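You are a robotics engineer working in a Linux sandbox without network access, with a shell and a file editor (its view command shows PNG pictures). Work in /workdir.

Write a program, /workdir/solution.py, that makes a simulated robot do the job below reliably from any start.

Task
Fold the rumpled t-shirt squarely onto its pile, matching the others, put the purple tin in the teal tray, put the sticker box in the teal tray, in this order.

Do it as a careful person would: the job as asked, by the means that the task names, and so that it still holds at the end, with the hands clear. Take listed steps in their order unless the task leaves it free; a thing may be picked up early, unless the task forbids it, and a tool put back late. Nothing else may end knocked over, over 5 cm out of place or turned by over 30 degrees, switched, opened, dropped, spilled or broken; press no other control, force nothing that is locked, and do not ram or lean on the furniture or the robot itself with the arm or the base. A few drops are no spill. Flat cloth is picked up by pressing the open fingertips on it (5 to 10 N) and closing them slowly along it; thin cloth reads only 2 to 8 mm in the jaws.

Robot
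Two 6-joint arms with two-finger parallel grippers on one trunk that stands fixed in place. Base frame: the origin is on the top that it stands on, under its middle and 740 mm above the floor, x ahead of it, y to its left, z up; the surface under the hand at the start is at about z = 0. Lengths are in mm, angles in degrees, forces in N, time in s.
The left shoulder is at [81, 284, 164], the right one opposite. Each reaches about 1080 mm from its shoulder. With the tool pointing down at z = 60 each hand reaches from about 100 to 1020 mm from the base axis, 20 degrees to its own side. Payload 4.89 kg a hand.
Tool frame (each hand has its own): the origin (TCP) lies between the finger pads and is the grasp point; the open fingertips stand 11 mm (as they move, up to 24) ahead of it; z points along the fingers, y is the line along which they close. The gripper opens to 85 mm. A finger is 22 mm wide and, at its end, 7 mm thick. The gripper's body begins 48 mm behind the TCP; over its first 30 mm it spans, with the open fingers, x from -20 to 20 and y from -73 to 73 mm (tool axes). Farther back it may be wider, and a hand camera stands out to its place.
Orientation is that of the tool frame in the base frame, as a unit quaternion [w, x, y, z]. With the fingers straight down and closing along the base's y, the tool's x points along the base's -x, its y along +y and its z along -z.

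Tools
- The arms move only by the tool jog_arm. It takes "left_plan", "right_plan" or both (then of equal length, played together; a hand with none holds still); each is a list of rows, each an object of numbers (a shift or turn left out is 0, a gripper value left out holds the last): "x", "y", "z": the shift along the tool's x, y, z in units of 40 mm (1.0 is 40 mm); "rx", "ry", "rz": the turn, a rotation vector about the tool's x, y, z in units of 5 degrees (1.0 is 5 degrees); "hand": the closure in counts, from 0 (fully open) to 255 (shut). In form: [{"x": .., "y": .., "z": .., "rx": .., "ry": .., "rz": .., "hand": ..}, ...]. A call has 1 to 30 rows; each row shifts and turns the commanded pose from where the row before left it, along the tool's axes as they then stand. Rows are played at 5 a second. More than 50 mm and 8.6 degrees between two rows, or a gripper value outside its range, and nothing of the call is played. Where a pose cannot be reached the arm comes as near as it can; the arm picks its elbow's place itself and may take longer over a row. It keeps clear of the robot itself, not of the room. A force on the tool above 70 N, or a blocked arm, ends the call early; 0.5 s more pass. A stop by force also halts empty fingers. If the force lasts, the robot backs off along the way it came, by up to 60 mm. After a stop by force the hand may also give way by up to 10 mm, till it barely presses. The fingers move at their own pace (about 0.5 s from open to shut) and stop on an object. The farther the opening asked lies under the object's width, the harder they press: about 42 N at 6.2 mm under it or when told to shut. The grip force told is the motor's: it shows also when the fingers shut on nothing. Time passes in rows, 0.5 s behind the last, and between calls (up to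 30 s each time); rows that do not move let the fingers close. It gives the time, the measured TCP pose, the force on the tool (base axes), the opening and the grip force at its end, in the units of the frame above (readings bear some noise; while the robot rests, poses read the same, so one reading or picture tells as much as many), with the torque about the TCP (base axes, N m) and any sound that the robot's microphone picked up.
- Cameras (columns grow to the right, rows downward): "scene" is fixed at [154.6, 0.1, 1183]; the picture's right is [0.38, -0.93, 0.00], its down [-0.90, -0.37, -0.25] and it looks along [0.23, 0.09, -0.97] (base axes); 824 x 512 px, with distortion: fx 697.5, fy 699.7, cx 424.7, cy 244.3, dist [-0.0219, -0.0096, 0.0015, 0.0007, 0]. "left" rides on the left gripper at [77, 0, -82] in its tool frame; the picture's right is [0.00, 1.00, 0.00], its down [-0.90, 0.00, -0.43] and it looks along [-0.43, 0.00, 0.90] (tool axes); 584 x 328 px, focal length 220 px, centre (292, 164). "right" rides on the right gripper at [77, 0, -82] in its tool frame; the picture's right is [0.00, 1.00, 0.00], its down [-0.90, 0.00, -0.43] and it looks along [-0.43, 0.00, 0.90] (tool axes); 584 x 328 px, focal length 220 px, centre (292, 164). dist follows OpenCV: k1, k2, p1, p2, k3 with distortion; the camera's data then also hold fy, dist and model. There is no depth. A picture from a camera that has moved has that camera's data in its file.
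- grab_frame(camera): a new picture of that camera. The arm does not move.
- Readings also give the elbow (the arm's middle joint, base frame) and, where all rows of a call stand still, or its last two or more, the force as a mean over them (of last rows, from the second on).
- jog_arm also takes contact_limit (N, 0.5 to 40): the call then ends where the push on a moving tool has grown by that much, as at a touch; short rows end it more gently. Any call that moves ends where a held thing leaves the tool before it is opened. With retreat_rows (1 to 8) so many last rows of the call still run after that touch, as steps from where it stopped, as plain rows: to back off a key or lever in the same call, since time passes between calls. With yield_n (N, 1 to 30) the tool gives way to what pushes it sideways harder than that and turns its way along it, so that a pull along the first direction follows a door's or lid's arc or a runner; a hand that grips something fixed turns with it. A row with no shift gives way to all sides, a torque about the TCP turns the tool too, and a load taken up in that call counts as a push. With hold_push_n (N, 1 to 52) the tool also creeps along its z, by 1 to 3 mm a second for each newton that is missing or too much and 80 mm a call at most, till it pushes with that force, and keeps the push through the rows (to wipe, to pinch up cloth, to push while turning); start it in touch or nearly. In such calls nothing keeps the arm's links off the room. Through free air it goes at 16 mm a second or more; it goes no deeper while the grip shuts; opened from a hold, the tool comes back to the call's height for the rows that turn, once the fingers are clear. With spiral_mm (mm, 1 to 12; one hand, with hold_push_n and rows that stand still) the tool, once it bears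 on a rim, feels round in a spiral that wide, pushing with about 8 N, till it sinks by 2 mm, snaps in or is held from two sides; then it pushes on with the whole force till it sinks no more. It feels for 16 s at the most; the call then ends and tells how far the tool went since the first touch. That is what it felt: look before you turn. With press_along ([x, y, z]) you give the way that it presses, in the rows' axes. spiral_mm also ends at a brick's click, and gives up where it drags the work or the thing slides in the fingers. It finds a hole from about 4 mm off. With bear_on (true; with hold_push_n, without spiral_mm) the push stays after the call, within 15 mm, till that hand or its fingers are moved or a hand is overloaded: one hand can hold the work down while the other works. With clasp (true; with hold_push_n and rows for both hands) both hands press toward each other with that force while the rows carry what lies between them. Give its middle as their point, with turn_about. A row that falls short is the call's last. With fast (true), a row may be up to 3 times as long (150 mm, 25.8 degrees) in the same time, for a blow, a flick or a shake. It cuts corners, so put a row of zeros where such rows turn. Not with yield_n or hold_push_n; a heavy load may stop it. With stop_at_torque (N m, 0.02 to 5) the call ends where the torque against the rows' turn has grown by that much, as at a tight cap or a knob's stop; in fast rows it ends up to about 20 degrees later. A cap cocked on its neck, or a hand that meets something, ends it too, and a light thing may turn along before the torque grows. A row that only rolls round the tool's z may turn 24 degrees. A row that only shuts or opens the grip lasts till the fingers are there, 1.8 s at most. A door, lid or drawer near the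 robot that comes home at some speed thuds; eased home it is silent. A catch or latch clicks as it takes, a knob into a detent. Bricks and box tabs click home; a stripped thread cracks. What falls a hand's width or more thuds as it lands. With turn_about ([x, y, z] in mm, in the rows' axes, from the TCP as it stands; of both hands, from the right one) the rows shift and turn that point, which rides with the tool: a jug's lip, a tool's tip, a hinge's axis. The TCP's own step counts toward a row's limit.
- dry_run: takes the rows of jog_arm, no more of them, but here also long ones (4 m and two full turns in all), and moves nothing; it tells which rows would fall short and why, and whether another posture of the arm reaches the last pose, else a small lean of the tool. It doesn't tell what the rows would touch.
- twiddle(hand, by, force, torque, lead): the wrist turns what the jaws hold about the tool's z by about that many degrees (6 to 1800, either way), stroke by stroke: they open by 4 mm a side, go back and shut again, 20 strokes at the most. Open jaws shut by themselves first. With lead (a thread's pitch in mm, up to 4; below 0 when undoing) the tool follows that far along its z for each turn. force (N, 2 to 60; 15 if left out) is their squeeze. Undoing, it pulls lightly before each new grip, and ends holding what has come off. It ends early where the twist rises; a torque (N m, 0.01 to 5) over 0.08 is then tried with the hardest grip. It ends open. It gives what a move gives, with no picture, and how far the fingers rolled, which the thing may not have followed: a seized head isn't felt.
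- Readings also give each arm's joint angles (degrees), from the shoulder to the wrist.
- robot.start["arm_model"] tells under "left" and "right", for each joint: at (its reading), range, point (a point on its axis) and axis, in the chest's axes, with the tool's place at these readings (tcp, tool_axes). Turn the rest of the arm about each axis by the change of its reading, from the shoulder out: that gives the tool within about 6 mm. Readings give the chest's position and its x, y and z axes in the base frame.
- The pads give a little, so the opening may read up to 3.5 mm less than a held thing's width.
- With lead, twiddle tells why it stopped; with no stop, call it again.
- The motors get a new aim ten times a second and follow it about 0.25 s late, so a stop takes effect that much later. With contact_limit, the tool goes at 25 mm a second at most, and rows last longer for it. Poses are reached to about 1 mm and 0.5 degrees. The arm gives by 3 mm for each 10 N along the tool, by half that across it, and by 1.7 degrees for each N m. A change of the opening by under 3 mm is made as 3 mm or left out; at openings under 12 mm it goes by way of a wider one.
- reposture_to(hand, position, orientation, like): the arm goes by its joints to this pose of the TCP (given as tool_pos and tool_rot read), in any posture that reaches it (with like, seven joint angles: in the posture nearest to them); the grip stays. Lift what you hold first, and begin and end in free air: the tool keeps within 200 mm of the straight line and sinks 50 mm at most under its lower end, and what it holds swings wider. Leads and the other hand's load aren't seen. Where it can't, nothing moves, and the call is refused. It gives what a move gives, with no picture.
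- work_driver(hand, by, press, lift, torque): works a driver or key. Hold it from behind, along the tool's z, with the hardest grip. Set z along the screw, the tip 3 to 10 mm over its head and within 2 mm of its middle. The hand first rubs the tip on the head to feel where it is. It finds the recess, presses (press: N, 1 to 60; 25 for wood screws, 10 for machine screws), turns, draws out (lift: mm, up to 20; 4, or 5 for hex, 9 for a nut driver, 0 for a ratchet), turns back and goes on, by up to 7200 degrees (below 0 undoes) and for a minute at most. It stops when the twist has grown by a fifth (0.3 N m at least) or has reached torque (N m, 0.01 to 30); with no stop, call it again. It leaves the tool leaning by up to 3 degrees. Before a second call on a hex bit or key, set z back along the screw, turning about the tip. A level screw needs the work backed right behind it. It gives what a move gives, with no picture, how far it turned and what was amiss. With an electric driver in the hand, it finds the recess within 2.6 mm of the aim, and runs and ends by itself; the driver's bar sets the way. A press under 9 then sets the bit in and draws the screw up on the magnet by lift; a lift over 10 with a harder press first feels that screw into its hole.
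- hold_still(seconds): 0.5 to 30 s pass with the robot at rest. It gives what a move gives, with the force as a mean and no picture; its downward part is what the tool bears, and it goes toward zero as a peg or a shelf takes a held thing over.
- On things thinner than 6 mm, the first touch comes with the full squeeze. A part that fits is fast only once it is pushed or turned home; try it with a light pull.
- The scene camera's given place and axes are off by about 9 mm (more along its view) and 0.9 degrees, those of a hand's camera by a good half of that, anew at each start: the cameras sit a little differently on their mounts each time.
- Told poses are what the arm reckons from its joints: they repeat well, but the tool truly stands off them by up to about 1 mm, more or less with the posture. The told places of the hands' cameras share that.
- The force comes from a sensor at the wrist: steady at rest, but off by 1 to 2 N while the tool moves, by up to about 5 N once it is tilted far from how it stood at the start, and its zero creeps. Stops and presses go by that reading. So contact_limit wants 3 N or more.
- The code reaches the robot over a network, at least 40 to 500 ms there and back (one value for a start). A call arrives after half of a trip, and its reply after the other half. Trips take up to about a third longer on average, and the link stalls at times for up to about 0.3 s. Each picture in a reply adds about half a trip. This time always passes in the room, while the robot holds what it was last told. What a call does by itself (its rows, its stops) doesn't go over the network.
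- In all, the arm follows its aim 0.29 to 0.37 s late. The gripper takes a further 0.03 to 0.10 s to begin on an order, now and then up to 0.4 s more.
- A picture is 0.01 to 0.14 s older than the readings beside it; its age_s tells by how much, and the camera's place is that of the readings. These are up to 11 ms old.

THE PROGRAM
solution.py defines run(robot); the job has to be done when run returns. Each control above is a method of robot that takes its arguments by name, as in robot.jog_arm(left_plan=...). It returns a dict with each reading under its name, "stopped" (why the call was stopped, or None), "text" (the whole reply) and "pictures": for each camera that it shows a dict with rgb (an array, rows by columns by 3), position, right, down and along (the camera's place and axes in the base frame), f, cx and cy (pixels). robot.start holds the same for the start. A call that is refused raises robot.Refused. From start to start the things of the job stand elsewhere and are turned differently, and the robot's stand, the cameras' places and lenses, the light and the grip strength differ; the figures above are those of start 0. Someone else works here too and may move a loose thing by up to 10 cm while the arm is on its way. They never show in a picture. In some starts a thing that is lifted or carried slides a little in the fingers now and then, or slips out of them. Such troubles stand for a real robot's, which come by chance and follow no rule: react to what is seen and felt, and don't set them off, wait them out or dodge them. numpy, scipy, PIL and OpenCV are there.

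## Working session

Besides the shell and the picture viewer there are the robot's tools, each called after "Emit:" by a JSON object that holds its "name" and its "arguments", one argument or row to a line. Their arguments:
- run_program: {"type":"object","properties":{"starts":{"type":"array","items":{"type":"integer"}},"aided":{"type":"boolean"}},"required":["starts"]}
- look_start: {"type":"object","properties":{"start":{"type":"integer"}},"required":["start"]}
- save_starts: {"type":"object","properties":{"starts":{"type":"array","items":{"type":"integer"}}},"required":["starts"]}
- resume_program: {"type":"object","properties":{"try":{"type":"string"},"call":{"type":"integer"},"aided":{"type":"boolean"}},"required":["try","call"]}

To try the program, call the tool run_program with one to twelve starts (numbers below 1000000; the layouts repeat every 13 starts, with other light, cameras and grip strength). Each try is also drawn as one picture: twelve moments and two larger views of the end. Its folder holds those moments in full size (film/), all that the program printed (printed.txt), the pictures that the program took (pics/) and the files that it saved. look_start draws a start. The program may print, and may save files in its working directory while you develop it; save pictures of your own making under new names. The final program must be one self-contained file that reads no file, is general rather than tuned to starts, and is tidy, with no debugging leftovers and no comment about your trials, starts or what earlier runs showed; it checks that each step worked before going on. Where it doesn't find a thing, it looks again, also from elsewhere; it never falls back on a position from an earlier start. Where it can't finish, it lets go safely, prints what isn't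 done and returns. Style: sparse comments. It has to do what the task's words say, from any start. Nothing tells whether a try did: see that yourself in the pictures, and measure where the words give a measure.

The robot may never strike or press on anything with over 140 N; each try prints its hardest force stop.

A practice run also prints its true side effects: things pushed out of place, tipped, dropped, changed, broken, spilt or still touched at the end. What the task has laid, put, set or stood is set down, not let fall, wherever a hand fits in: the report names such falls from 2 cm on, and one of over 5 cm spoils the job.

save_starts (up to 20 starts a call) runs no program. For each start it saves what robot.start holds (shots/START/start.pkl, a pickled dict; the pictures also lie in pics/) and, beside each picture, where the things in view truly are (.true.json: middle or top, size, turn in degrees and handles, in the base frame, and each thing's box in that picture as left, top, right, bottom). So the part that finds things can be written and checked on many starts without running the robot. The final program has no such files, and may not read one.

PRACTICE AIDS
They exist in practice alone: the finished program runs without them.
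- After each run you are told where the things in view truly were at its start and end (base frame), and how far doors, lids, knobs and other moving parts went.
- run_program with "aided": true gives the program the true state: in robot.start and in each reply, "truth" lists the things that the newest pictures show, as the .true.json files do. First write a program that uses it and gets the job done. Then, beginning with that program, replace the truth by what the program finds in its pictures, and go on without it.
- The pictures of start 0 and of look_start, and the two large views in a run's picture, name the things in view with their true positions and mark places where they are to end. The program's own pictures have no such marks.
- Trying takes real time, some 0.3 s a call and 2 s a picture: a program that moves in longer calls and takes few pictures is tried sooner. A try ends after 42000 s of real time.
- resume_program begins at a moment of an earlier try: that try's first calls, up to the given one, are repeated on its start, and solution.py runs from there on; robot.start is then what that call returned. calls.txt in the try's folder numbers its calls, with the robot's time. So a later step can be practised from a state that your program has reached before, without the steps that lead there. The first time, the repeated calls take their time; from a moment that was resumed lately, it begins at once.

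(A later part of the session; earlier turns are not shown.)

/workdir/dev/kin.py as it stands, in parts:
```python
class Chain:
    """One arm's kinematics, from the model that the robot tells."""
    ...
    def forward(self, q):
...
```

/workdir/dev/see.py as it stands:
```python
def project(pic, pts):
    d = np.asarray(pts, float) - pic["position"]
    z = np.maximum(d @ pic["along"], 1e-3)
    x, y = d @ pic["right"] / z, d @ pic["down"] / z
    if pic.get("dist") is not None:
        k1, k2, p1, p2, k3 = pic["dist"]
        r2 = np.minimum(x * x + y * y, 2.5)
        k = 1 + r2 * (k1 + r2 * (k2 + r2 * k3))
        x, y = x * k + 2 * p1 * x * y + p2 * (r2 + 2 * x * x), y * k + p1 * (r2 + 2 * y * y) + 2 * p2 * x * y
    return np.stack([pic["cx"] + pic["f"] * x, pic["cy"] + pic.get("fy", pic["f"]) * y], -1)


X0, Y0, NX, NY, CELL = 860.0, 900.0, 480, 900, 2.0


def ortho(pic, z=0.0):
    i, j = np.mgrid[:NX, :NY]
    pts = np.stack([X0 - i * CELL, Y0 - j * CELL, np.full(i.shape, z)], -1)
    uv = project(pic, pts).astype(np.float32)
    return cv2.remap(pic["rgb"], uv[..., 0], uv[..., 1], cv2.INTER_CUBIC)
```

View /workdir/pics/v.png

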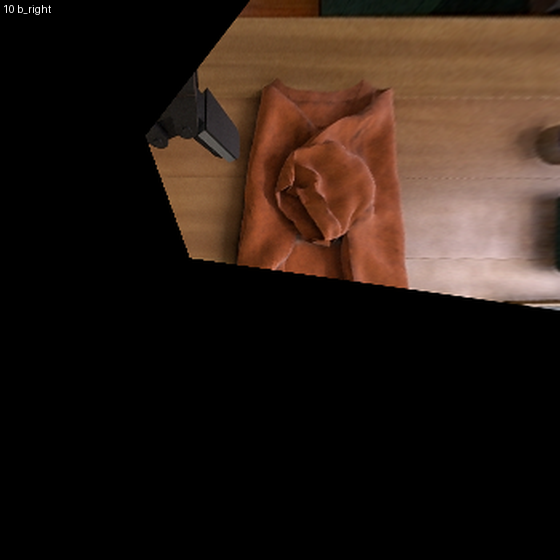

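```bash
cd /workdir; python3 - <<'E'
import pickle,numpy as np
exec(open('dev/motion.py').read()); exec(open('dev/kin.py').read())
st=pickle.load(open('shots/0/start.pkl','rb'))
np.set_printoptions(precision=2,suppress=True)
for h in ('left','right'):
    m=st['arm_model'][h]
    print(h,m)
    c=Chain(st,h)
    print(c.forward(c.at)[2])
E
grep -rn "dry_run" runs/*/solution.py | head -5; sed -n 1,80p /dev/null; cut -c1-600 runs/010_start10/log.txt | grep -n "meet\|blocked" | cut -c1-700
```

```text
left {'at': [-8.95, 0.0, 0.0, 100.6, 100.57, 90.01, -8.9], 'range': [[-170.0, 170.0], [-95.0, 112.0], [0.0, 0.0], [2.0, 164.0], [-66.0, 273.0], [-170.0, 170.0], [-175.0, 175.0]], 'point': [[60.0, 420.0, 0.0], [81.5, 283.7, 0.0], [81.5, 283.7, 0.0], [61.0, 413.1, 425.0], [441.7, 473.0, 353.0], [461.4, 347.5, 353.0], [560.2, 363.1, 252.9]], 'axis': [[0.0, 0.0, -1.0], [-0.1555, 0.9878, 0.0], [0.0, 0.0, 0.0], [-0.1555, 0.9878, 0.0], [0.1555, -0.9878, 0.0], [0.9878, 0.1555, -0.0004], [0.0004, -0.0001, 1.0]], 'slides': [False, False, False, False, False, False, False], 'tcp': [560.1, 363.1, 110.9], 'tool_axes': [[-1.0, -0.0007, 0.0004], [-0.0007, 1.0, 0.0001], [-0.0004, 0.0001, -1.0]]}
[[ 59.9 420.2 164. ]
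 [ 81.4 283.9 164. ]
 [ 60.9 413.3 589. ]
 [441.6 473.2 517. ]
 [461.3 347.7 517. ]
 [560.1 363.3 416.9]]
right {'at': [13.9, 11.29, 0.0, 85.93, 97.21, 90.02, 13.9], 'range': [[-170.0, 170.0], [-95.0, 112.0], [0.0, 0.0], [2.0, 164.0], [-66.0, 273.0], [-170.0, 170.0], [-175.0, 175.0]], 'point': [[60.0, -420.0, 0.0], [26.8, -286.0, 0.0], [26.8, -286.0, 0.0], [139.1, -393.2, 416.8], [516.6, -299.8, 367.5], [486.1, -176.5, 367.5], [583.2, -152.5, 267.5]], 'axis': [[0.0, 0.0, 1.0], [-0.2402, 0.9707, 0.0], [0.0, 0.0, 0.0], [-0.2402, 0.9707, 0.0], [0.2402, -0.9707, 0.0], [-0.9707, -0.2402, 0.0002], [-0.0001, -0.0004, -1.0]], 'slides': [False, False, False, False, False, False, False], 'tcp': [583.1, -152.6, 125.5], 'tool_axes': [[-1.0, 0.0001, 0.0001], [0.0001, 1.0, -0.0004], [-0.0001, -0.0004, -1.0]]}
[[  59.9 -419.8  164. ]
 [  26.7 -285.8  164. ]
 [ 139.  -393.   580.8]
 [ 516.5 -299.6  531.5]
 [ 486.  -176.3  531.5]
 [ 583.1 -152.3  431.5]]
21:  t=203.3 w=3652 n=9  | l [449, 299, 417] e=[-1.4 -0.8 -3. ] F=[0.0, -0.3, 0.2] g=85.2/0.0 q0=-2.0 | r [536, 159, 102] e=[ 196.3   99.  -298. ] F=[0.6, -0.5, 3.2] g=85.2/0.0 q0=48.7 STOP stopped in row 2 (left hand): the arm was blocked (arm near the other arm); the commanded pose is now the measured one ['right hand out of reach, approached as far as the arm can: row 2 (row 2: the arm would meet the other arm; short by 14.0 mm and 2.0 degrees)', 'stops so far: 1']
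24:  t=205.1 w=3655 n=9  | r [457, 85, 167] e=[ 156.7  144.7 -132.6] F=[0.8, -0.6, 0.9] g=85.2/0.1 q0=49.6  ['right hand out of reach, approached as far as the arm can: row 4 (row 4: the arm would meet the other arm; short by 41.0 mm and 0.0 degrees)', 'stops so far: 1']
26:  t=205.8 w=3656 n=17  | l [448, 298, 420] e=[208.5 148.1 382.8] F=[-0.3, 0.3, 3.7] g=28.8/0.0 q0=-2.0 | r [457, 85, 168] e=[221.2  92.7 130.7] F=[1.9, 0.5, 5.3] g=28.8/1.4 q0=49.5 STOP stopped in row 1 (left hand): the arm was blocked (arm near the other arm); the commanded pose is now the measured one ['left hand out of reach, approached as far as the arm can: row 1 (row 1: the arm would meet the other arm; short by 19.0 mm and 4.0 degrees)', 'right hand out of reach, approached as far as the arm can: row 1 (row 1: the arm would meet the other arm; short by 9.0 mm and 4.0 degrees)', 'the rig
30:  t=209.5 w=3661 n=30  | l [440, 293, 389] e=[-161.9  142.6  285.6] F=[-0.1, 0.1, 0.7] g=0.0/21.2 q0=-0.9 | r [443, 68, 150] e=[-158.6   75.7   45.7] F=[0.8, -0.6, 1.5] g=0.0/22.4 q0=49.6  ['left hand out of reach, approached as far as the arm can: row 1 (row 1: the arm would meet the other arm; short by 11.0 mm and 2.0 degrees)', 'stops so far: 2']
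```

View /workdir/runs/010_start10/film.png

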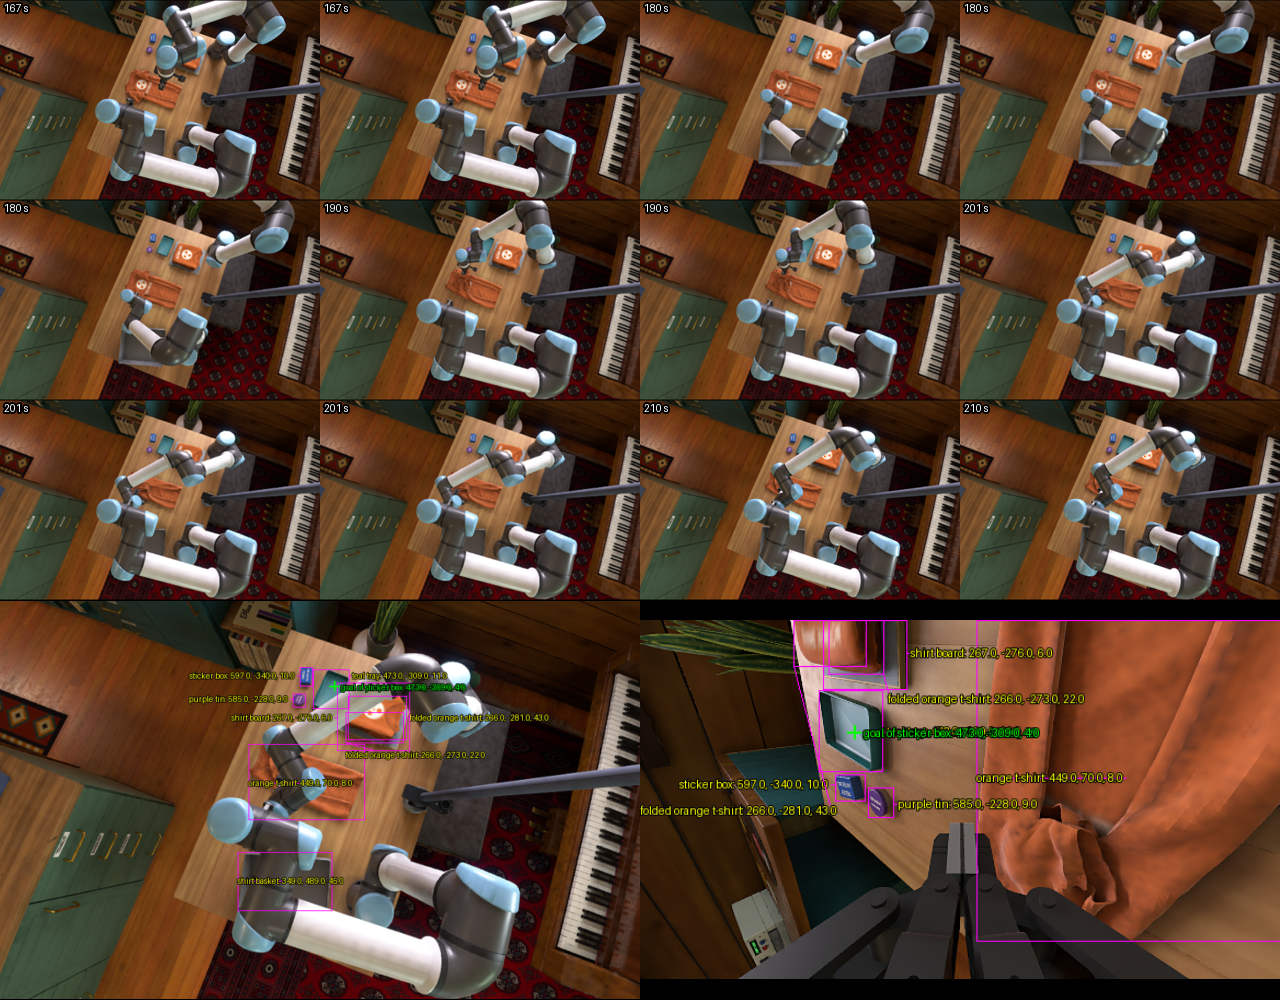

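```bash
mkdir -p /workdir/src; cd /workdir/src; cat > a_geom.py <<'E'
"""Folds the rumpled t-shirt onto its pile, then puts the tin and the sticker box in the tray."""
import copy
import itertools
import math

import cv2
import numpy as np
from scipy import ndimage as ndi
from scipy.optimize import least_squares
from scipy.spatial.transform import Rotation as Rot

HANDS = ("left", "right")
OTHER = {"left": "right", "right": "left"}
SIDE = {"left": 1, "right": -1}
TIP = 24.0  # shut fingertips, ahead of the TCP


class Trouble(Exception):
    """A step could not be made or did not work."""


def vec(*a):
    return np.array(a, float)


def norm(v):
    return float(np.linalg.norm(v))


def unit(v):
    return np.asarray(v, float) / max(norm(v), 1e-9)


def perp(v):
    return vec(-v[1], v[0])


def heading(v):
    return math.degrees(math.atan2(v[1], v[0]))


def bearing(deg):
    return vec(math.cos(math.radians(deg)), math.sin(math.radians(deg)))


def wrap(deg, period=360):
    return (deg + period / 2) % period - period / 2


def turn(axis, deg):
    return Rot.from_rotvec(unit(axis) * math.radians(deg)).as_matrix()


def down(yaw=0.0, lean=0.0, towards=(1, 0)):
    """Fingers down, turned by yaw about the vertical, their tips leaning towards a direction."""
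    return turn((towards[1], -towards[0], 0), lean) @ turn((0, 0, 1), yaw) @ np.diag([-1.0, 1.0, -1.0])


def angle_between(R, S):
    return math.degrees(math.acos(np.clip((np.trace(R.T @ S) - 1) / 2, -1, 1)))


E
cat > b_arms.py <<'E'
class Chain:
    """One arm's kinematics and bulk, from the model that the robot tells."""

    def __init__(self, start, hand):
        m = start["arm_model"][hand]
        axes, origin = np.array(start["chest axes"], float).T, np.array(start["chest position"], float)
        self.used = [i for i, a in enumerate(m["axis"]) if norm(a) > 0.5]
        self.at = np.array(m["at"], float)[self.used]
        self.range = np.array(m["range"], float)[self.used] + (3, -3)
        self.point = np.array(m["point"], float)[self.used] @ axes.T + origin
        self.axis = np.array([unit(a) for a in np.array(m["axis"], float)[self.used] @ axes.T])
        self.tcp = axes @ np.array(m["tcp"], float) + origin
        self.rot = axes @ np.array(m["tool_axes"], float).T
        self.base = self.point[0]

    def forward(self, q):
        R, t, points, axes = np.eye(3), np.zeros(3), [], []
        turns = Rot.from_rotvec(self.axis * np.radians(q - self.at)[:, None]).as_matrix()
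        for p, a, S in zip(self.point, self.axis, turns):
            points.append(R @ p + t)
            axes.append(R @ a)
            R, t = R @ S, t + R @ (p - S @ p)
        return R @ self.tcp + t, R @ self.rot, np.array(points), np.array(axes)

    def solve(self, p, R, q):
        for _ in range(20):
            tcp, S, points, axes = self.forward(q)
            e = np.concatenate([p - tcp, 300 * Rot.from_matrix(R @ S.T).as_rotvec()])
            if norm(e) < 1:
                return q
            J = np.concatenate([np.cross(axes, tcp - points), 300 * axes], 1).T
            dq = np.degrees(J.T @ np.linalg.solve(J @ J.T + 100 * np.eye(6), e))
            q = np.clip(q + dq * min(1, 20 / np.abs(dq).max()), *self.range.T)
        return None

    def spheres(self, q, gap):
        """Centres and radii of spheres that cover the arm, from the shoulder to the hand."""
        tcp, R, P, _ = self.forward(q)
        x, y, z = R.T
        inward, wrist, half = unit(P[1] - P[0]), tcp - 242 * z, 28 + 0.4 * gap
        links = [(P[0], P[1] + 15 * inward, 66, 3), (P[1], P[2] + 131 * inward, 56, 8), (P[2] + 146 * inward, P[2], 60, 3),
                 (P[2], P[3], 48, 9), (P[3], P[4] + 10 * inward, 46, 4), (P[4], wrist, 46, 3), (wrist - 10 * z, tcp - 110 * z, 44, 5),
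                 (tcp + 45 * x - 95 * z, tcp + 80 * x - 90 * z, 28, 2), (tcp - 65 * z - half * y, tcp - 65 * z + half * y, 22, 4),
                 (tcp - gap / 2 * y, tcp + gap / 2 * y, 14, 3)]
        return (np.concatenate([np.linspace(a, b, n) for a, b, _, n in links]),
                np.concatenate([np.full(n, r) for _, _, r, n in links]))

    def reach_lean(self, p):
        """The outward lean of the fingers that keeps the elbow bent at this place."""
        out = p[:2] - self.base[:2]
        lean = np.radians(np.arange(0, 90.0, 0.25))
        r = np.sqrt(np.maximum((norm(out) - 242 * np.sin(lean)) ** 2 - 133 ** 2, 0)) - 100 * np.cos(lean)
        fits = np.hypot(r, p[2] + 242 * np.cos(lean) - 100 * np.sin(lean) - self.base[2]) < 775
        return turn((out[1], -out[0], 0), math.degrees(lean[np.argmax(fits)]) if fits.any() else 90)


class Arms:
    """Moves the hands along checked paths. A copy without a robot rehearses the same moves."""

    def __init__(self, robot):
        self.robot = robot
        self.chain = {h: Chain(robot.start, h) for h in HANDS}
        self.height = lambda xy: np.zeros(len(xy))
        self.aim, self.joints, self.opening = {}, {}, {}
        self.note(robot.start, HANDS)

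    def note(self, reply, sync=()):
        self.last = reply
        for h in HANDS:
            w, x, y, z = reply[h + "_tool_rot"]
            if h in sync:
                self.aim[h] = vec(*reply[h + "_tool_pos"]), Rot.from_quat([x, y, z, w]).as_matrix()
            self.joints[h] = vec(*reply[h + "_joint angles"])[self.chain[h].used]
            self.opening[h] = reply[h + "_finger_gap"]

    def pos(self, h):
        return self.aim[h][0].copy()

    def force(self, h):
        return vec(*self.last[h + "_contact_force"]) if self.robot else np.zeros(3)

    def holds(self, h):
        return not self.robot or self.opening[h] > 0.4

    def can(self, action):
        ghost = copy.copy(self)
        ghost.robot, ghost.aim, ghost.joints, ghost.opening = None, dict(self.aim), dict(self.joints), dict(self.opening)
        try:
            action(ghost)
        except Trouble as why:
            trace("cannot", why)
            return False
        return True

    def first(self, actions):
        """Carries out the first of these actions that passes its rehearsal."""
        for action in actions:
            if self.can(action):
                return action(self)
        raise Trouble("no way to reach it")

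    def clearance(self, bulk):
        (c, r), (d, s) = bulk["left"], bulk["right"]
        room = {"the other arm": (np.linalg.norm(c[:, None] - d, axis=2) - r[:, None] - s).min() - 22}
        for h, (c, r) in bulk.items():
            room[h + " arm's own links"] = (np.linalg.norm(c[:14, None] - c[23:], axis=2) - r[:14, None] - r[23:]).min() - 5
            room["the mast, " + h] = (np.hypot(c[:, 0], c[:, 1]) - r).min() - 50
            rim = c[:-3, None, :2] + 0.7 * r[:-3, None, None] * vec((0, 0), (1, 0), (-1, 0), (0, 1), (0, -1))
            top = self.height(rim.reshape(-1, 2)).reshape(-1, 5).max(1)
            room["things on the table, " + h] = (c[:-3, 2] - r[:-3] - top).min() - 4
        return room

    def check(self, paths):
        joints, opening = dict(self.joints), dict(self.opening)
        bulk = {h: self.chain[h].spheres(joints[h], opening[h]) for h in HANDS}
        before = self.clearance(bulk)
        for row in zip(*paths.values()):
            for h, (p, R, gap) in zip(paths, row):
                q = self.chain[h].solve(p, R, joints[h])
                if q is None or np.abs(q - joints[h]).max() > 35:
                    raise Trouble(f"the {h} hand cannot reach {np.round(p)}")
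                joints[h], opening[h] = q, opening[h] if gap is None else gap
                bulk[h] = self.chain[h].spheres(q, opening[h])
            for what, room in self.clearance(bulk).items():
                if room < min(0, before[what] - 3):
                    raise Trouble(f"too near {what} at {np.round(row[0][0])}")
        return joints, opening

    def rows(self, h, poses):
        p, R = self.aim[h]
        out = []
        for q, S, gap in poses:
            values = *(R.T @ (q - p) / 40), *np.degrees(Rot.from_matrix(R.T @ S).as_rotvec()) / 5
            out.append(dict(zip(("x", "y", "z", "rx", "ry", "rz"), map(float, values))))
            if gap is not None:
                out[-1]["hand"] = float(np.clip(255 * (1 - gap / 85), 0, 255))
            p, R = q, S
        return out

    def play(self, paths, **options):
        """Returns False where a contact limit ended the move."""
        joints, opening = self.check(paths)
        if not self.robot:
            self.joints, self.opening = joints, opening
            self.aim.update({h: path[-1][:2] for h, path in paths.items()})
            return True
        for i in range(0, len(next(iter(paths.values()))), 30):
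            part = {h: path[i:i + 30] for h, path in paths.items()}
            try:
                reply = self.robot.jog_arm(**{h + "_plan": self.rows(h, p) for h, p in part.items()}, **options)
            except self.robot.Refused as why:
                raise Trouble(f"move refused: {why}")
            self.aim.update({h: p[-1][:2] for h, p in part.items()})
            pushed = part if "hold_push_n" in options else ()
            astray = [h for h in part if h not in pushed and norm(self.aim[h][0] - reply[h + "_tool_pos"]) > 15]
            self.note(reply, HANDS if reply["stopped"] else astray or pushed)
            trace_move(self, part, options)
            if reply["stopped"] and "contact_limit" in options:
                return False
            if reply["stopped"] or astray:
                raise Trouble(reply["stopped"] or "a hand fell short")
        return True

    def path(self, legs, step, spin, ease):
        """A leg is {hand: (position, rotation, gap)}; what is None or left out stays."""
        hands = [h for h in HANDS if any(h in leg for leg in legs)]
        now = {h: (self.aim[h][0], self.chain[h].reach_lean(self.aim[h][0]).T @ self.aim[h][1]) for h in hands}
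        paths = {h: [] for h in hands}
        for leg in legs:
            goal = {}
            for h in hands:
                (p, R), (q, S, gap) = now[h], (tuple(leg.get(h, ())) + (None,) * 3)[:3]
                q, S = p if q is None else vec(*q), R if S is None else S
                goal[h] = q, S, self.swing(h, p, R, q, S), gap

            def at(h, s):
                (p, R), (q, _, (roll, tilt), gap) = now[h], goal[h]
                place = p + (q - p) * s
                return place, self.chain[h].reach_lean(place) @ Rot.from_rotvec(tilt * s).as_matrix() @ R @ turn((0, 0, 1), roll * s), gap

            grid = np.linspace(0, 1, 17)
            cost = np.zeros(len(grid) - 1)
            for h in hands:
                fine = [at(h, s) for s in grid]
                cost = np.maximum(cost, [max(norm(b[0] - a[0]) / step, angle_between(a[1], b[1]) / spin) for a, b in zip(fine, fine[1:])])
            total = np.concatenate([[0], np.cumsum(cost + 1e-6)])
            n = max(1, math.ceil(total[-1] - 1e-3))
            pace = np.concatenate([[0.33, 0.67], np.ones(max(n - 2, 0)), [0.67, 0.33]]) if ease else np.ones(n)
            for s in np.interp(np.cumsum(pace) / pace.sum() * total[-1], total, grid):
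                for h in hands:
                    paths[h].append(at(h, s))
            now = {h: goal[h][:2] for h in hands}
        return paths

    def swing(self, h, p, R, q, S):
        """Splits a turn into a tilt and a roll that stays within the last joint's range."""
        axis = np.cross(R[:, 2], S[:, 2])
        tilt = unit(axis) * math.atan2(norm(axis), R[:, 2] @ S[:, 2])
        rest = (Rot.from_rotvec(tilt).as_matrix() @ R).T @ S
        roll = heading(rest[:, 0])
        if abs(roll) > 60:
            out = [heading(v[:2] - self.chain[h].base[:2]) + SIDE[h] * 15 for v in (p, q)]
            yaw = [wrap(heading(vec(M[1, 1] - M[0, 0], -M[1, 0] - M[0, 1])) - o) + o for M, o in zip((R, S), out)]
            roll += 360 * round((yaw[0] - yaw[1] - roll) / 360)
        return roll, tilt

    def move(self, *legs, step=45.0, spin=7.5, ease=False, **options):
        return self.play(self.path(legs, step, spin, ease), **options)


E
cat > /workdir/dev/fake.py <<'E'
import pickle, sys, glob, time
def trace(*a): print(*a)
def trace_move(*a): pass
for f in sorted(glob.glob('/workdir/src/[a-y]_*.py')): exec(compile(open(f).read(), f, 'exec'))
np.set_printoptions(precision=1, suppress=True, linewidth=150)
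class Fake:
    def __init__(self, s=0): self.start = pickle.load(open(f'/workdir/shots/{s}/start.pkl', 'rb'))
def ghost(s=0):
    a = Arms(Fake(s)); a.robot = None; return a
E
cd /workdir; cat > dev/t2.py <<'E'
exec(open('/workdir/dev/fake.py').read())
a=ghost(10)
def cl(L,R):
    b={}
    for h,(p,S,g) in (('left',L),('right',R)):
        c=a.chain[h]; q=a.joints[h]
        p=vec(*p)
        for s in np.linspace(0.2,1,5):
            q2=c.solve(a.aim[h][0]*(1-s)+p*s,c.reach_lean(p)@S,q)
            if q2 is not None: q=q2
        b[h]=c.spheres(q,g)
    print({k:round(v) for k,v in a.clearance(b).items()})
cl(((520,35,52),down(0,40,(0,1)),3),((340,60,400),down(0),85))
cl(((495,127,179),down(0,25,(0,1)),85),((340,60,400),down(0),85))
cl(((450,300,420),down(0),85),((536,159,102),down(0,38,(0,-1)),85))
cl(((450,300,420),down(0),85),((457,85,167),down(0,27,(0,-1)),85))
cl(((628,150,37),down(-90,45,(-1,0)),3),((628,-8,37),down(90,45,(-1,0)),3))
cl(((238,150,28),down(-90),26),((228,-8,28),down(90),26))
cl(((450,300,420),down(0),85),((340,60,400),down(0),85))
t=time.time()
a.move({'left':((400,200,300),down(-90)),'right':((400,-200,300),down(170))},{'right':((400,-200,300),down(-120))})
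print(time.time()-t,a.joints)
E
python3 dev/t2.py
```

```text
{'the other arm': -19, "left arm's own links": 281, 'the mast, left': 110, 'things on the table, left': 57, "right arm's own links": 281, 'the mast, right': 167, 'things on the table, right': 94}
{'the other arm': -15, "left arm's own links": 281, 'the mast, left': 136, 'things on the table, left': 94, "right arm's own links": 281, 'the mast, right': 167, 'things on the table, right': 94}
{'the other arm': -2, "left arm's own links": 281, 'the mast, left': 156, 'things on the table, left': 94, "right arm's own links": 281, 'the mast, right': 82, 'things on the table, right': 89}
{'the other arm': -15, "left arm's own links": 281, 'the mast, left': 156, 'things on the table, left': 94, "right arm's own links": 281, 'the mast, right': 70, 'things on the table, right': 94}
{'the other arm': 44, "left arm's own links": 281, 'the mast, left': 156, 'things on the table, left': 36, "right arm's own links": 281, 'the mast, right': 160, 'things on the table, right': 36}
{'the other arm': 44, "left arm's own links": 97, 'the mast, left': 149, 'things on the table, left': 67, "right arm's own links": 190, 'the mast, right': 79, 'things on the table, right': 67}
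{'the other arm': 95, "left arm's own links": 281, 'the mast, left': 156, 'things on the table, left': 94, "right arm's own links": 281, 'the mast, right': 167, 'things on the table, right': 94}
0.12965154647827148 {'left': array([ 13.6, -14.8, 109.6,  94.8,  90. , -76.4]), 'right': array([ 13.6, -14.8, 109.6,  94.8,  90. , 133.6])}
```

```bash
cd /workdir; python3 - <<'E'
s=open('src/b_arms.py').read()
s=s.replace("""- r[:, None] - s).min() - 22}""","""- r[:, None] - s).min() - 30}""")
s=s.replace("""            room["the mast, " + h] =""","""            room["the base, " + h] = (np.linalg.norm(c[23:] - self.chain[h].base * (1, 1, 0.3), axis=1) - r[23:]).min() - 85
            room["the mast, " + h] =""")
open('src/b_arms.py','w').write(s)
E
cat > dev/dbg.py <<'E'
import time, os, pickle
START = int(os.getcwd().split('start')[-1].split('_')[0]) if 'start' in os.getcwd() else 0
LOG = open('log.txt', 'w')
def ii(v): return [int(round(x)) for x in v]
def trace(*a): print(*a, file=LOG, flush=True)
def shirt_truth(r):
    for t in r.get('truth', {}).get('things', []) if isinstance(r.get('truth'), dict) else r.get('truth', []):
        if 'own_corners' in t: return t
CALLS = [0]
def trace_move(a, part, kw):
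    r = a.last
    s = f"    #{CALLS[0]} t={r['clock']} w={time.time() % 100000:.0f} n={len(next(iter(part.values())))} {kw or ''} "
    for h in part:
        s += f"| {h[0]} {ii(r[h+'_tool_pos'])} e={ii(np.array(r[h+'_tool_pos']) - part[h][-1][0])} F={r[h+'_contact_force']} g={r[h+'_finger_gap']}/{r[h+'_gripper_force']} "
    if r['stopped']: s += 'STOP ' + r['stopped']
    extra = [l for l in r['text'].split('\n') if not l.startswith(('left_', 'right_', 'chest', 'clock', 'left joints', 'right joints', 'stops so far', 'hardest press')) and l != r['stopped']]
    trace(s, extra or '')
    t = shirt_truth(r)
    if t: trace('          ', [ii(c) for c in t['own_corners']], ii(t['neck']), t['lies_open'], t['top_z'])
class Counted:
    def __init__(self, robot):
        self.robot, self.Refused = robot, robot.Refused
        self.start = dict(robot.start)
        if 'arm_model' not in self.start:
            self.start['arm_model'] = pickle.load(open('/workdir/shots/0/start.pkl', 'rb'))['arm_model']
    def __getattr__(self, name):
        def call(**kw):
            CALLS[0] += 1
            return getattr(self.robot, name)(**kw)
        return call
E
cat > dev/mk.sh <<'E'
cd /workdir; (cat src/[a-y]_*.py dev/dbg.py; for f in "$@"; do cat dev/$f; done) > solution.py; python3 -m py_compile solution.py; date
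E
cat > dev/e9.py <<'E'
def run(robot):
    robot = Counted(robot)
    a = Arms(robot)
    out = [robot.start]
    def both(x, y, z, yaw):
        a.move({h: ((x, SIDE[h] * y, z), down(SIDE[h] * yaw), 85) for h in HANDS})
        for h in HANDS: out.append(robot.grab_frame(camera=h))
    both(520, 250, 430, 90)
    both(520, 200, 430, -90)
    both(500, 240, 430, 0)
    both(330, 250, 480, 0)
    trace(robot.dry_run(right_plan=[{'y': 12}, {'x': -20}])['text'])
    a.move({'right': ((420, -420, 420),), 'left': ((340, 60, 420),)})
    for h in HANDS: out.append(robot.grab_frame(camera=h))
    pickle.dump(out, open('views.pkl', 'wb'))
E
sh dev/mk.sh e9.py
```

```text
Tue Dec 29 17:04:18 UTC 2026
```

Emit:
{"name": "run_program", "arguments": {
  "starts": [26,27,28,29,31,32,33,34,35,36,37,38],
  "aided": true
}}

```text
start 26: the program ran to its end; ended at 17 s after 16 calls; force stops 0; side effects: none; picture: runs/011_start26/film.png
truly, at the start (base frame, mm): orange t-shirt middle [518.0, 59.0, 32.0], its own corners (two of the hem, then the upper outer ends) [[439.0, 55.0, 1.0], [511.0, 64.0, 1.0], [567.0, -39.0, 1.0], [463.0, 136.0, 1.0]], the middle of its top edge [602.0, 37.0, 5.0], 20% lying open; purple tin middle [596.0, -245.0, 9.0], turned 76.0 degrees; tee tray top [482.0, -266.0, 4.0], turned 88.0 degrees; sticker box middle [592.0, -350.0, 10.0], turned 119.0 degrees; teal tray middle [482.0, -266.0, 11.0], turned 88.0 degrees
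truly, at the end (base frame, mm): orange t-shirt middle [518.0, 59.0, 32.0], its own corners (two of the hem, then the upper outer ends) [[439.0, 55.0, 1.0], [511.0, 64.0, 1.0], [567.0, -39.0, 1.0], [463.0, 136.0, 1.0]], the middle of its top edge [602.0, 37.0, 5.0], 20% lying open; purple tin middle [596.0, -245.0, 9.0], turned 76.0 degrees; tee tray top [482.0, -266.0, 4.0], turned 88.0 degrees; sticker box middle [592.0, -350.0, 10.0], turned 119.0 degrees; folded orange t-shirt middle [259.0, -294.0, 43.0], turned 96.0 degrees; teal tray middle [482.0, -266.0, 11.0], turned 88.0 degrees; folded orange t-shirt middle [257.0, -289.0, 22.0], turned 93.0 degrees

start 27: the program ran to its end; ended at 17 s after 16 calls; force stops 0; side effects: none; picture: runs/011_start27/film.png
truly, at the start (base frame, mm): orange t-shirt middle [512.0, 41.0, 32.0], its own corners (two of the hem, then the upper outer ends) [[591.0, 45.0, 1.0], [519.0, 36.0, 1.0], [463.0, 139.0, 1.0], [567.0, -36.0, 1.0]], the middle of its top edge [428.0, 63.0, 5.0], 20% lying open; purple tin middle [583.0, -261.0, 9.0], turned 79.0 degrees; tee tray top [482.0, -303.0, 4.0], turned 90.0 degrees; sticker box middle [574.0, -354.0, 10.0], turned 89.0 degrees; teal tray middle [482.0, -303.0, 11.0], turned 90.0 degrees; folded orange t-shirt middle [264.0, -269.0, 43.0], turned 81.0 degrees; folded orange t-shirt middle [267.0, -256.0, 22.0], turned 78.0 degrees; shirt board middle [266.0, -264.0, 6.0], turned 79.0 degrees
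truly, at the end (base frame, mm): orange t-shirt middle [512.0, 41.0, 32.0], its own corners (two of the hem, then the upper outer ends) [[591.0, 45.0, 1.0], [519.0, 36.0, 1.0], [463.0, 139.0, 1.0], [567.0, -36.0, 1.0]], the middle of its top edge [428.0, 63.0, 5.0], 20% lying open; purple tin middle [583.0, -261.0, 9.0], turned 79.0 degrees; tee tray top [482.0, -303.0, 4.0], turned 90.0 degrees; sticker box middle [574.0, -354.0, 10.0], turned 89.0 degrees; teal tray middle [482.0, -303.0, 11.0], turned 90.0 degrees; folded orange t-shirt middle [264.0, -269.0, 43.0], turned 81.0 degrees

start 28: the program ran to its end; ended at 17 s after 16 calls; force stops 0; side effects: none; picture: runs/011_start28/film.png
truly, at the start (base frame, mm): orange t-shirt middle [518.0, 109.0, 32.0], its own corners (two of the hem, then the upper outer ends) [[439.0, 105.0, 1.0], [511.0, 114.0, 1.0], [567.0, 11.0, 1.0], [463.0, 186.0, 1.0]], the middle of its top edge [602.0, 87.0, 5.0], 20% lying open; purple tin middle [590.0, -181.0, 9.0], turned 72.0 degrees; tee tray top [480.0, -260.0, 4.0], turned 90.0 degrees; sticker box middle [581.0, -296.0, 10.0], turned 102.0 degrees; teal tray middle [480.0, -260.0, 11.0], turned 90.0 degrees; shirt basket middle [356.0, 553.0, 45.0], turned -169.0 degrees
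truly, at the end (base frame, mm): orange t-shirt middle [518.0, 109.0, 32.0], its own corners (two of the hem, then the upper outer ends) [[439.0, 105.0, 1.0], [511.0, 114.0, 1.0], [567.0, 11.0, 1.0], [463.0, 186.0, 1.0]], the middle of its top edge [602.0, 87.0, 5.0], 20% lying open; purple tin middle [590.0, -181.0, 9.0], turned 72.0 degrees; tee tray top [480.0, -260.0, 4.0], turned 90.0 degrees; sticker box middle [581.0, -296.0, 10.0], turned 102.0 degrees; folded orange t-shirt middle [270.0, -281.0, 43.0], turned 96.0 degrees; teal tray middle [480.0, -260.0, 11.0], turned 90.0 degrees; folded orange t-shirt middle [268.0, -276.0, 22.0], turned 93.0 degrees

start 29: the program ran to its end; ended at 19 s after 16 calls; force stops 0; side effects: none; picture: runs/011_start29/film.png
truly, at the start (base frame, mm): orange t-shirt middle [512.0, 41.0, 32.0], its own corners (two of the hem, then the upper outer ends) [[591.0, 45.0, 1.0], [519.0, 36.0, 1.0], [463.0, 139.0, 1.0], [567.0, -36.0, 1.0]], the middle of its top edge [428.0, 63.0, 5.0], 20% lying open; purple tin middle [598.0, -255.0, 9.0], turned 102.0 degrees; tee tray top [483.0, -280.0, 4.0], turned 89.0 degrees; sticker box middle [587.0, -357.0, 10.0], turned 95.0 degrees; teal tray middle [483.0, -280.0, 11.0], turned 89.0 degrees; folded orange t-shirt middle [264.0, -226.0, 43.0], turned 86.0 degrees; folded orange t-shirt middle [266.0, -214.0, 22.0], turned 84.0 degrees; shirt board middle [265.0, -221.0, 6.0], turned 85.0 degrees; shirt basket middle [329.0, 488.0, 45.0], turned -179.0 degrees
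truly, at the end (base frame, mm): orange t-shirt middle [512.0, 41.0, 32.0], its own corners (two of the hem, then the upper outer ends) [[591.0, 45.0, 1.0], [519.0, 36.0, 1.0], [463.0, 139.0, 1.0], [567.0, -36.0, 1.0]], the middle of its top edge [428.0, 63.0, 5.0], 20% lying open; purple tin middle [598.0, -255.0, 9.0], turned 102.0 degrees; tee tray top [483.0, -280.0, 4.0], turned 89.0 degrees; sticker box middle [587.0, -357.0, 10.0], turned 95.0 degrees; teal tray middle [483.0, -280.0, 11.0], turned 89.0 degrees

start 31: the program ran to its end; ended at 18 s after 16 calls; force stops 0; side effects: none; picture: runs/011_start31/film.png
truly, at the start (base frame, mm): orange t-shirt middle [518.0, 59.0, 32.0], its own corners (two of the hem, then the upper outer ends) [[439.0, 55.0, 1.0], [511.0, 64.0, 1.0], [567.0, -39.0, 1.0], [463.0, 136.0, 1.0]], the middle of its top edge [602.0, 37.0, 5.0], 20% lying open; purple tin middle [610.0, -241.0, 9.0], turned 86.0 degrees; tee tray top [474.0, -305.0, 4.0], turned 90.0 degrees; sticker box middle [587.0, -339.0, 10.0], turned 89.0 degrees; teal tray middle [474.0, -305.0, 11.0], turned 90.0 degrees; folded orange t-shirt middle [260.0, -241.0, 43.0], turned 86.0 degrees; folded orange t-shirt middle [262.0, -229.0, 22.0], turned 83.0 degrees; shirt board middle [261.0, -236.0, 6.0], turned 85.0 degrees
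truly, at the end (base frame, mm): orange t-shirt middle [518.0, 59.0, 32.0], its own corners (two of the hem, then the upper outer ends) [[439.0, 55.0, 1.0], [511.0, 64.0, 1.0], [567.0, -39.0, 1.0], [463.0, 136.0, 1.0]], the middle of its top edge [602.0, 37.0, 5.0], 20% lying open; purple tin middle [610.0, -241.0, 9.0], turned 86.0 degrees; tee tray top [474.0, -305.0, 4.0], turned 90.0 degrees; sticker box middle [587.0, -339.0, 10.0], turned 89.0 degrees; teal tray middle [474.0, -305.0, 11.0], turned 90.0 degrees; folded orange t-shirt middle [260.0, -241.0, 43.0], turned 86.0 degrees

start 32: the program ran to its end; ended at 18 s after 16 calls; force stops 0; side effects: none; picture: runs/011_start32/film.png
truly, at the start (base frame, mm): orange t-shirt middle [518.0, -141.0, 32.0], its own corners (two of the hem, then the upper outer ends) [[439.0, -145.0, 1.0], [511.0, -136.0, 1.0], [567.0, -239.0, 1.0], [463.0, -64.0, 1.0]], the middle of its top edge [602.0, -163.0, 5.0], 20% lying open; purple tin middle [580.0, -444.0, 9.0], turned 102.0 degrees; tee tray top [480.0, -510.0, 4.0], turned 90.0 degrees; sticker box middle [604.0, -543.0, 10.0], turned 78.0 degrees; teal tray middle [480.0, -510.0, 11.0], turned 90.0 degrees; folded orange t-shirt middle [282.0, -557.0, 43.0], turned 92.0 degrees; folded orange t-shirt middle [282.0, -550.0, 22.0], turned 90.0 degrees; shirt board middle [283.0, -552.0, 6.0], turned 91.0 degrees; shirt basket middle [333.0, 297.0, 45.0], turned 169.0 degrees
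truly, at the end (base frame, mm): orange t-shirt middle [518.0, -141.0, 32.0], its own corners (two of the hem, then the upper outer ends) [[439.0, -145.0, 1.0], [511.0, -136.0, 1.0], [567.0, -239.0, 1.0], [463.0, -64.0, 1.0]], the middle of its top edge [602.0, -163.0, 5.0], 20% lying open; purple tin middle [580.0, -444.0, 9.0], turned 102.0 degrees; tee tray top [480.0, -510.0, 4.0], turned 90.0 degrees; sticker box middle [604.0, -543.0, 10.0], turned 78.0 degrees; folded orange t-shirt middle [282.0, -557.0, 43.0], turned 92.0 degrees; teal tray middle [480.0, -510.0, 11.0], turned 90.0 degrees; folded orange t-shirt middle [282.0, -550.0, 22.0], turned 90.0 degrees

start 33: the program ran to its end; ended at 20 s after 16 calls; force stops 0; side effects: none; picture: runs/011_start33/film.png
truly, at the start (base frame, mm): orange t-shirt middle [512.0, -159.0, 32.0], its own corners (two of the hem, then the upper outer ends) [[591.0, -154.0, 1.0], [519.0, -163.0, 1.0], [463.0, -61.0, 1.0], [567.0, -236.0, 1.0]], the middle of its top edge [428.0, -137.0, 5.0], 20% lying open; purple tin middle [607.0, -438.0, 9.0], turned 81.0 degrees; tee tray top [476.0, -519.0, 4.0], turned 93.0 degrees; sticker box middle [576.0, -555.0, 10.0], turned 90.0 degrees; teal tray middle [476.0, -519.0, 11.0], turned 93.0 degrees; folded orange t-shirt middle [258.0, -566.0, 43.0], turned 84.0 degrees; folded orange t-shirt middle [260.0, -553.0, 22.0], turned 81.0 degrees; shirt basket middle [379.0, 293.0, 45.0], turned 178.0 degrees; shirt board middle [260.0, -562.0, 6.0], turned 83.0 degrees
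truly, at the end (base frame, mm): orange t-shirt middle [512.0, -159.0, 32.0], its own corners (two of the hem, then the upper outer ends) [[591.0, -154.0, 1.0], [519.0, -163.0, 1.0], [463.0, -61.0, 1.0], [567.0, -236.0, 1.0]], the middle of its top edge [428.0, -137.0, 5.0], 20% lying open; purple tin middle [607.0, -438.0, 9.0], turned 81.0 degrees; tee tray top [476.0, -519.0, 4.0], turned 93.0 degrees; sticker box middle [576.0, -555.0, 10.0], turned 90.0 degrees; teal tray middle [476.0, -519.0, 11.0], turned 93.0 degrees; folded orange t-shirt middle [258.0, -566.0, 43.0], turned 84.0 degrees; folded orange t-shirt middle [260.0, -553.0, 22.0], turned 81.0 degrees

start 34: the program ran to its end; ended at 21 s after 16 calls; force stops 0; side effects: none; picture: runs/011_start34/film.png
truly, at the start (base frame, mm): orange t-shirt middle [512.0, 91.0, 32.0], its own corners (two of the hem, then the upper outer ends) [[591.0, 95.0, 1.0], [519.0, 86.0, 1.0], [463.0, 189.0, 1.0], [567.0, 14.0, 1.0]], the middle of its top edge [428.0, 113.0, 5.0], 20% lying open; purple tin middle [576.0, -217.0, 9.0], turned 86.0 degrees; tee tray top [480.0, -260.0, 4.0], turned 90.0 degrees; sticker box middle [574.0, -305.0, 10.0], turned 83.0 degrees; teal tray middle [480.0, -260.0, 11.0], turned 90.0 degrees
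truly, at the end (base frame, mm): orange t-shirt middle [512.0, 91.0, 32.0], its own corners (two of the hem, then the upper outer ends) [[591.0, 95.0, 1.0], [519.0, 86.0, 1.0], [463.0, 189.0, 1.0], [567.0, 14.0, 1.0]], the middle of its top edge [428.0, 113.0, 5.0], 20% lying open; purple tin middle [576.0, -217.0, 9.0], turned 86.0 degrees; tee tray top [480.0, -260.0, 4.0], turned 90.0 degrees; sticker box middle [574.0, -305.0, 10.0], turned 83.0 degrees; folded orange t-shirt middle [275.0, -311.0, 43.0], turned 96.0 degrees; folded orange t-shirt middle [273.0, -307.0, 22.0], turned 94.0 degrees; teal tray middle [480.0, -260.0, 11.0], turned 90.0 degrees

start 35: the program ran to its end; ended at 18 s after 16 calls; force stops 0; side effects: none; picture: runs/011_start35/film.png
truly, at the start (base frame, mm): orange t-shirt middle [518.0, 109.0, 32.0], its own corners (two of the hem, then the upper outer ends) [[439.0, 105.0, 1.0], [511.0, 114.0, 1.0], [567.0, 11.0, 1.0], [463.0, 186.0, 1.0]], the middle of its top edge [602.0, 87.0, 5.0], 20% lying open; purple tin middle [602.0, -181.0, 9.0], turned 94.0 degrees; tee tray top [478.0, -168.0, 4.0], turned 88.0 degrees; sticker box middle [597.0, -303.0, 10.0], turned 96.0 degrees; teal tray middle [478.0, -168.0, 11.0], turned 88.0 degrees; shirt basket middle [377.0, 538.0, 45.0], turned 177.0 degrees; folded orange t-shirt middle [247.0, -180.0, 43.0], turned 73.0 degrees; folded orange t-shirt middle [252.0, -174.0, 22.0], turned 70.0 degrees
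truly, at the end (base frame, mm): orange t-shirt middle [518.0, 109.0, 32.0], its own corners (two of the hem, then the upper outer ends) [[439.0, 105.0, 1.0], [511.0, 114.0, 1.0], [567.0, 11.0, 1.0], [463.0, 186.0, 1.0]], the middle of its top edge [602.0, 87.0, 5.0], 20% lying open; purple tin middle [602.0, -181.0, 9.0], turned 94.0 degrees; tee tray top [478.0, -168.0, 4.0], turned 88.0 degrees; sticker box middle [597.0, -303.0, 10.0], turned 96.0 degrees

start 36: the program ran to its end; ended at 17 s after 16 calls; force stops 0; side effects: none; picture: runs/011_start36/film.png
truly, at the start (base frame, mm): orange t-shirt middle [518.0, 59.0, 32.0], its own corners (two of the hem, then the upper outer ends) [[439.0, 55.0, 1.0], [511.0, 64.0, 1.0], [567.0, -39.0, 1.0], [463.0, 136.0, 1.0]], the middle of its top edge [602.0, 37.0, 5.0], 20% lying open; purple tin middle [585.0, -228.0, 9.0], turned 91.0 degrees; tee tray top [473.0, -309.0, 4.0], turned 88.0 degrees; sticker box middle [597.0, -340.0, 10.0], turned 106.0 degrees; teal tray middle [473.0, -309.0, 11.0], turned 88.0 degrees; folded orange t-shirt middle [266.0, -281.0, 43.0], turned 92.0 degrees; folded orange t-shirt middle [266.0, -273.0, 22.0], turned 90.0 degrees; shirt board middle [267.0, -276.0, 6.0], turned 91.0 degrees; shirt basket middle [349.0, 489.0, 45.0], turned -164.0 degrees
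truly, at the end (base frame, mm): orange t-shirt middle [518.0, 59.0, 32.0], its own corners (two of the hem, then the upper outer ends) [[439.0, 55.0, 1.0], [511.0, 64.0, 1.0], [567.0, -39.0, 1.0], [463.0, 136.0, 1.0]], the middle of its top edge [602.0, 37.0, 5.0], 20% lying open; purple tin middle [585.0, -228.0, 9.0], turned 91.0 degrees; tee tray top [473.0, -309.0, 4.0], turned 88.0 degrees; sticker box middle [597.0, -340.0, 10.0], turned 106.0 degrees; folded orange t-shirt middle [266.0, -281.0, 43.0], turned 92.0 degrees; teal tray middle [473.0, -309.0, 11.0], turned 88.0 degrees; folded orange t-shirt middle [266.0, -273.0, 22.0], turned 90.0 degrees

start 37: the program ran to its end; ended at 20 s after 16 calls; force stops 0; side effects: none; picture: runs/011_start37/film.png
truly, at the start (base frame, mm): orange t-shirt middle [512.0, 91.0, 32.0], its own corners (two of the hem, then the upper outer ends) [[591.0, 95.0, 1.0], [519.0, 86.0, 1.0], [463.0, 189.0, 1.0], [567.0, 14.0, 1.0]], the middle of its top edge [428.0, 113.0, 5.0], 20% lying open; purple tin middle [575.0, -197.0, 9.0], turned 99.0 degrees; tee tray top [477.0, -271.0, 4.0], turned 93.0 degrees; sticker box middle [603.0, -309.0, 10.0], turned 101.0 degrees; teal tray middle [477.0, -271.0, 11.0], turned 93.0 degrees; folded orange t-shirt middle [259.0, -259.0, 43.0], turned 86.0 degrees; folded orange t-shirt middle [260.0, -247.0, 22.0], turned 84.0 degrees; shirt board middle [260.0, -254.0, 6.0], turned 85.0 degrees
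truly, at the end (base frame, mm): orange t-shirt middle [512.0, 91.0, 32.0], its own corners (two of the hem, then the upper outer ends) [[591.0, 95.0, 1.0], [519.0, 86.0, 1.0], [463.0, 189.0, 1.0], [567.0, 14.0, 1.0]], the middle of its top edge [428.0, 113.0, 5.0], 20% lying open; purple tin middle [575.0, -197.0, 9.0], turned 99.0 degrees; tee tray top [477.0, -271.0, 4.0], turned 93.0 degrees; sticker box middle [603.0, -309.0, 10.0], turned 101.0 degrees; folded orange t-shirt middle [259.0, -259.0, 43.0], turned 86.0 degrees; teal tray middle [477.0, -271.0, 11.0], turned 93.0 degrees

start 38: the program ran to its end; ended at 18 s after 16 calls; force stops 0; side effects: none; picture: runs/011_start38/film.png
truly, at the start (base frame, mm): orange t-shirt middle [518.0, 59.0, 32.0], its own corners (two of the hem, then the upper outer ends) [[439.0, 55.0, 1.0], [511.0, 64.0, 1.0], [567.0, -39.0, 1.0], [463.0, 136.0, 1.0]], the middle of its top edge [602.0, 37.0, 5.0], 20% lying open; purple tin middle [582.0, -223.0, 9.0], turned 88.0 degrees; tee tray top [453.0, -322.0, 4.0], turned 89.0 degrees; sticker box middle [552.0, -348.0, 10.0], turned 90.0 degrees; teal tray middle [453.0, -322.0, 11.0], turned 89.0 degrees; folded orange t-shirt middle [236.0, -240.0, 43.0], turned 86.0 degrees; folded orange t-shirt middle [237.0, -228.0, 22.0], turned 84.0 degrees; shirt board middle [237.0, -235.0, 6.0], turned 85.0 degrees
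truly, at the end (base frame, mm): orange t-shirt middle [518.0, 59.0, 32.0], its own corners (two of the hem, then the upper outer ends) [[439.0, 55.0, 1.0], [511.0, 64.0, 1.0], [567.0, -39.0, 1.0], [463.0, 136.0, 1.0]], the middle of its top edge [602.0, 37.0, 5.0], 20% lying open; purple tin middle [582.0, -223.0, 9.0], turned 88.0 degrees; tee tray top [453.0, -322.0, 4.0], turned 89.0 degrees; sticker box middle [552.0, -348.0, 10.0], turned 90.0 degrees; teal tray middle [453.0, -322.0, 11.0], turned 89.0 degrees
```

```bash
cd /workdir; tail -3 runs/011_start26/log.txt | cut -c1-600; grep -A3 -i "row" runs/011_start26/log.txt | head -8 | cut -c1-500; cat > dev/t3.py <<'E'
exec(open('/workdir/dev/fake.py').read()); exec(open('/workdir/dev/see.py').read())
from PIL import Image
import sys
s=sys.argv[1]
V=pickle.load(open(f'/workdir/runs/011_start{s}/views.pkl','rb'))
pics=[V[0]['pictures'][c] for c in ('left','right')]+[list(v['pictures'].values())[0] for v in V[1:]]
W=Image.new('RGB',(3*600,4*320))
for i,p in enumerate(pics):
    W.paste(Image.fromarray(ortho(p)).resize((600,320),Image.LANCZOS),((i%3)*600,(i//3)*320))
W.save('/workdir/pics/v.png')
E
python3 dev/t3.py 32
```

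```text
right hand would fall short: row 1, 2 (row 1: the arm would meet the other arm; short by 62.0 mm and 0.0 degrees; no clear posture reaches the last pose from here)
    #14 t=16.6 w=63947 n=5  | l [340, 60, 420] e=[0, 0, 0] F=[0.5, 0.5, -0.4] g=85.0/0.0 | r [420, -420, 420] e=[0, 0, 0] F=[0.3, 0.0, 0.4] g=85.0/0.0  
           [[439, 55, 1], [511, 64, 1], [567, -39, 1], [463, 136, 1]] [602, 37, 5] 0.2 111.0
right hand would fall short: row 1, 2 (row 1: the arm would meet the other arm; short by 62.0 mm and 0.0 degrees; no clear posture reaches the last pose from here)
    #14 t=16.6 w=63947 n=5  | l [340, 60, 420] e=[0, 0, 0] F=[0.5, 0.5, -0.4] g=85.0/0.0 | r [420, -420, 420] e=[0, 0, 0] F=[0.3, 0.0, 0.4] g=85.0/0.0  
           [[439, 55, 1], [511, 64, 1], [567, -39, 1], [463, 136, 1]] [602, 37, 5] 0.2 111.0
```

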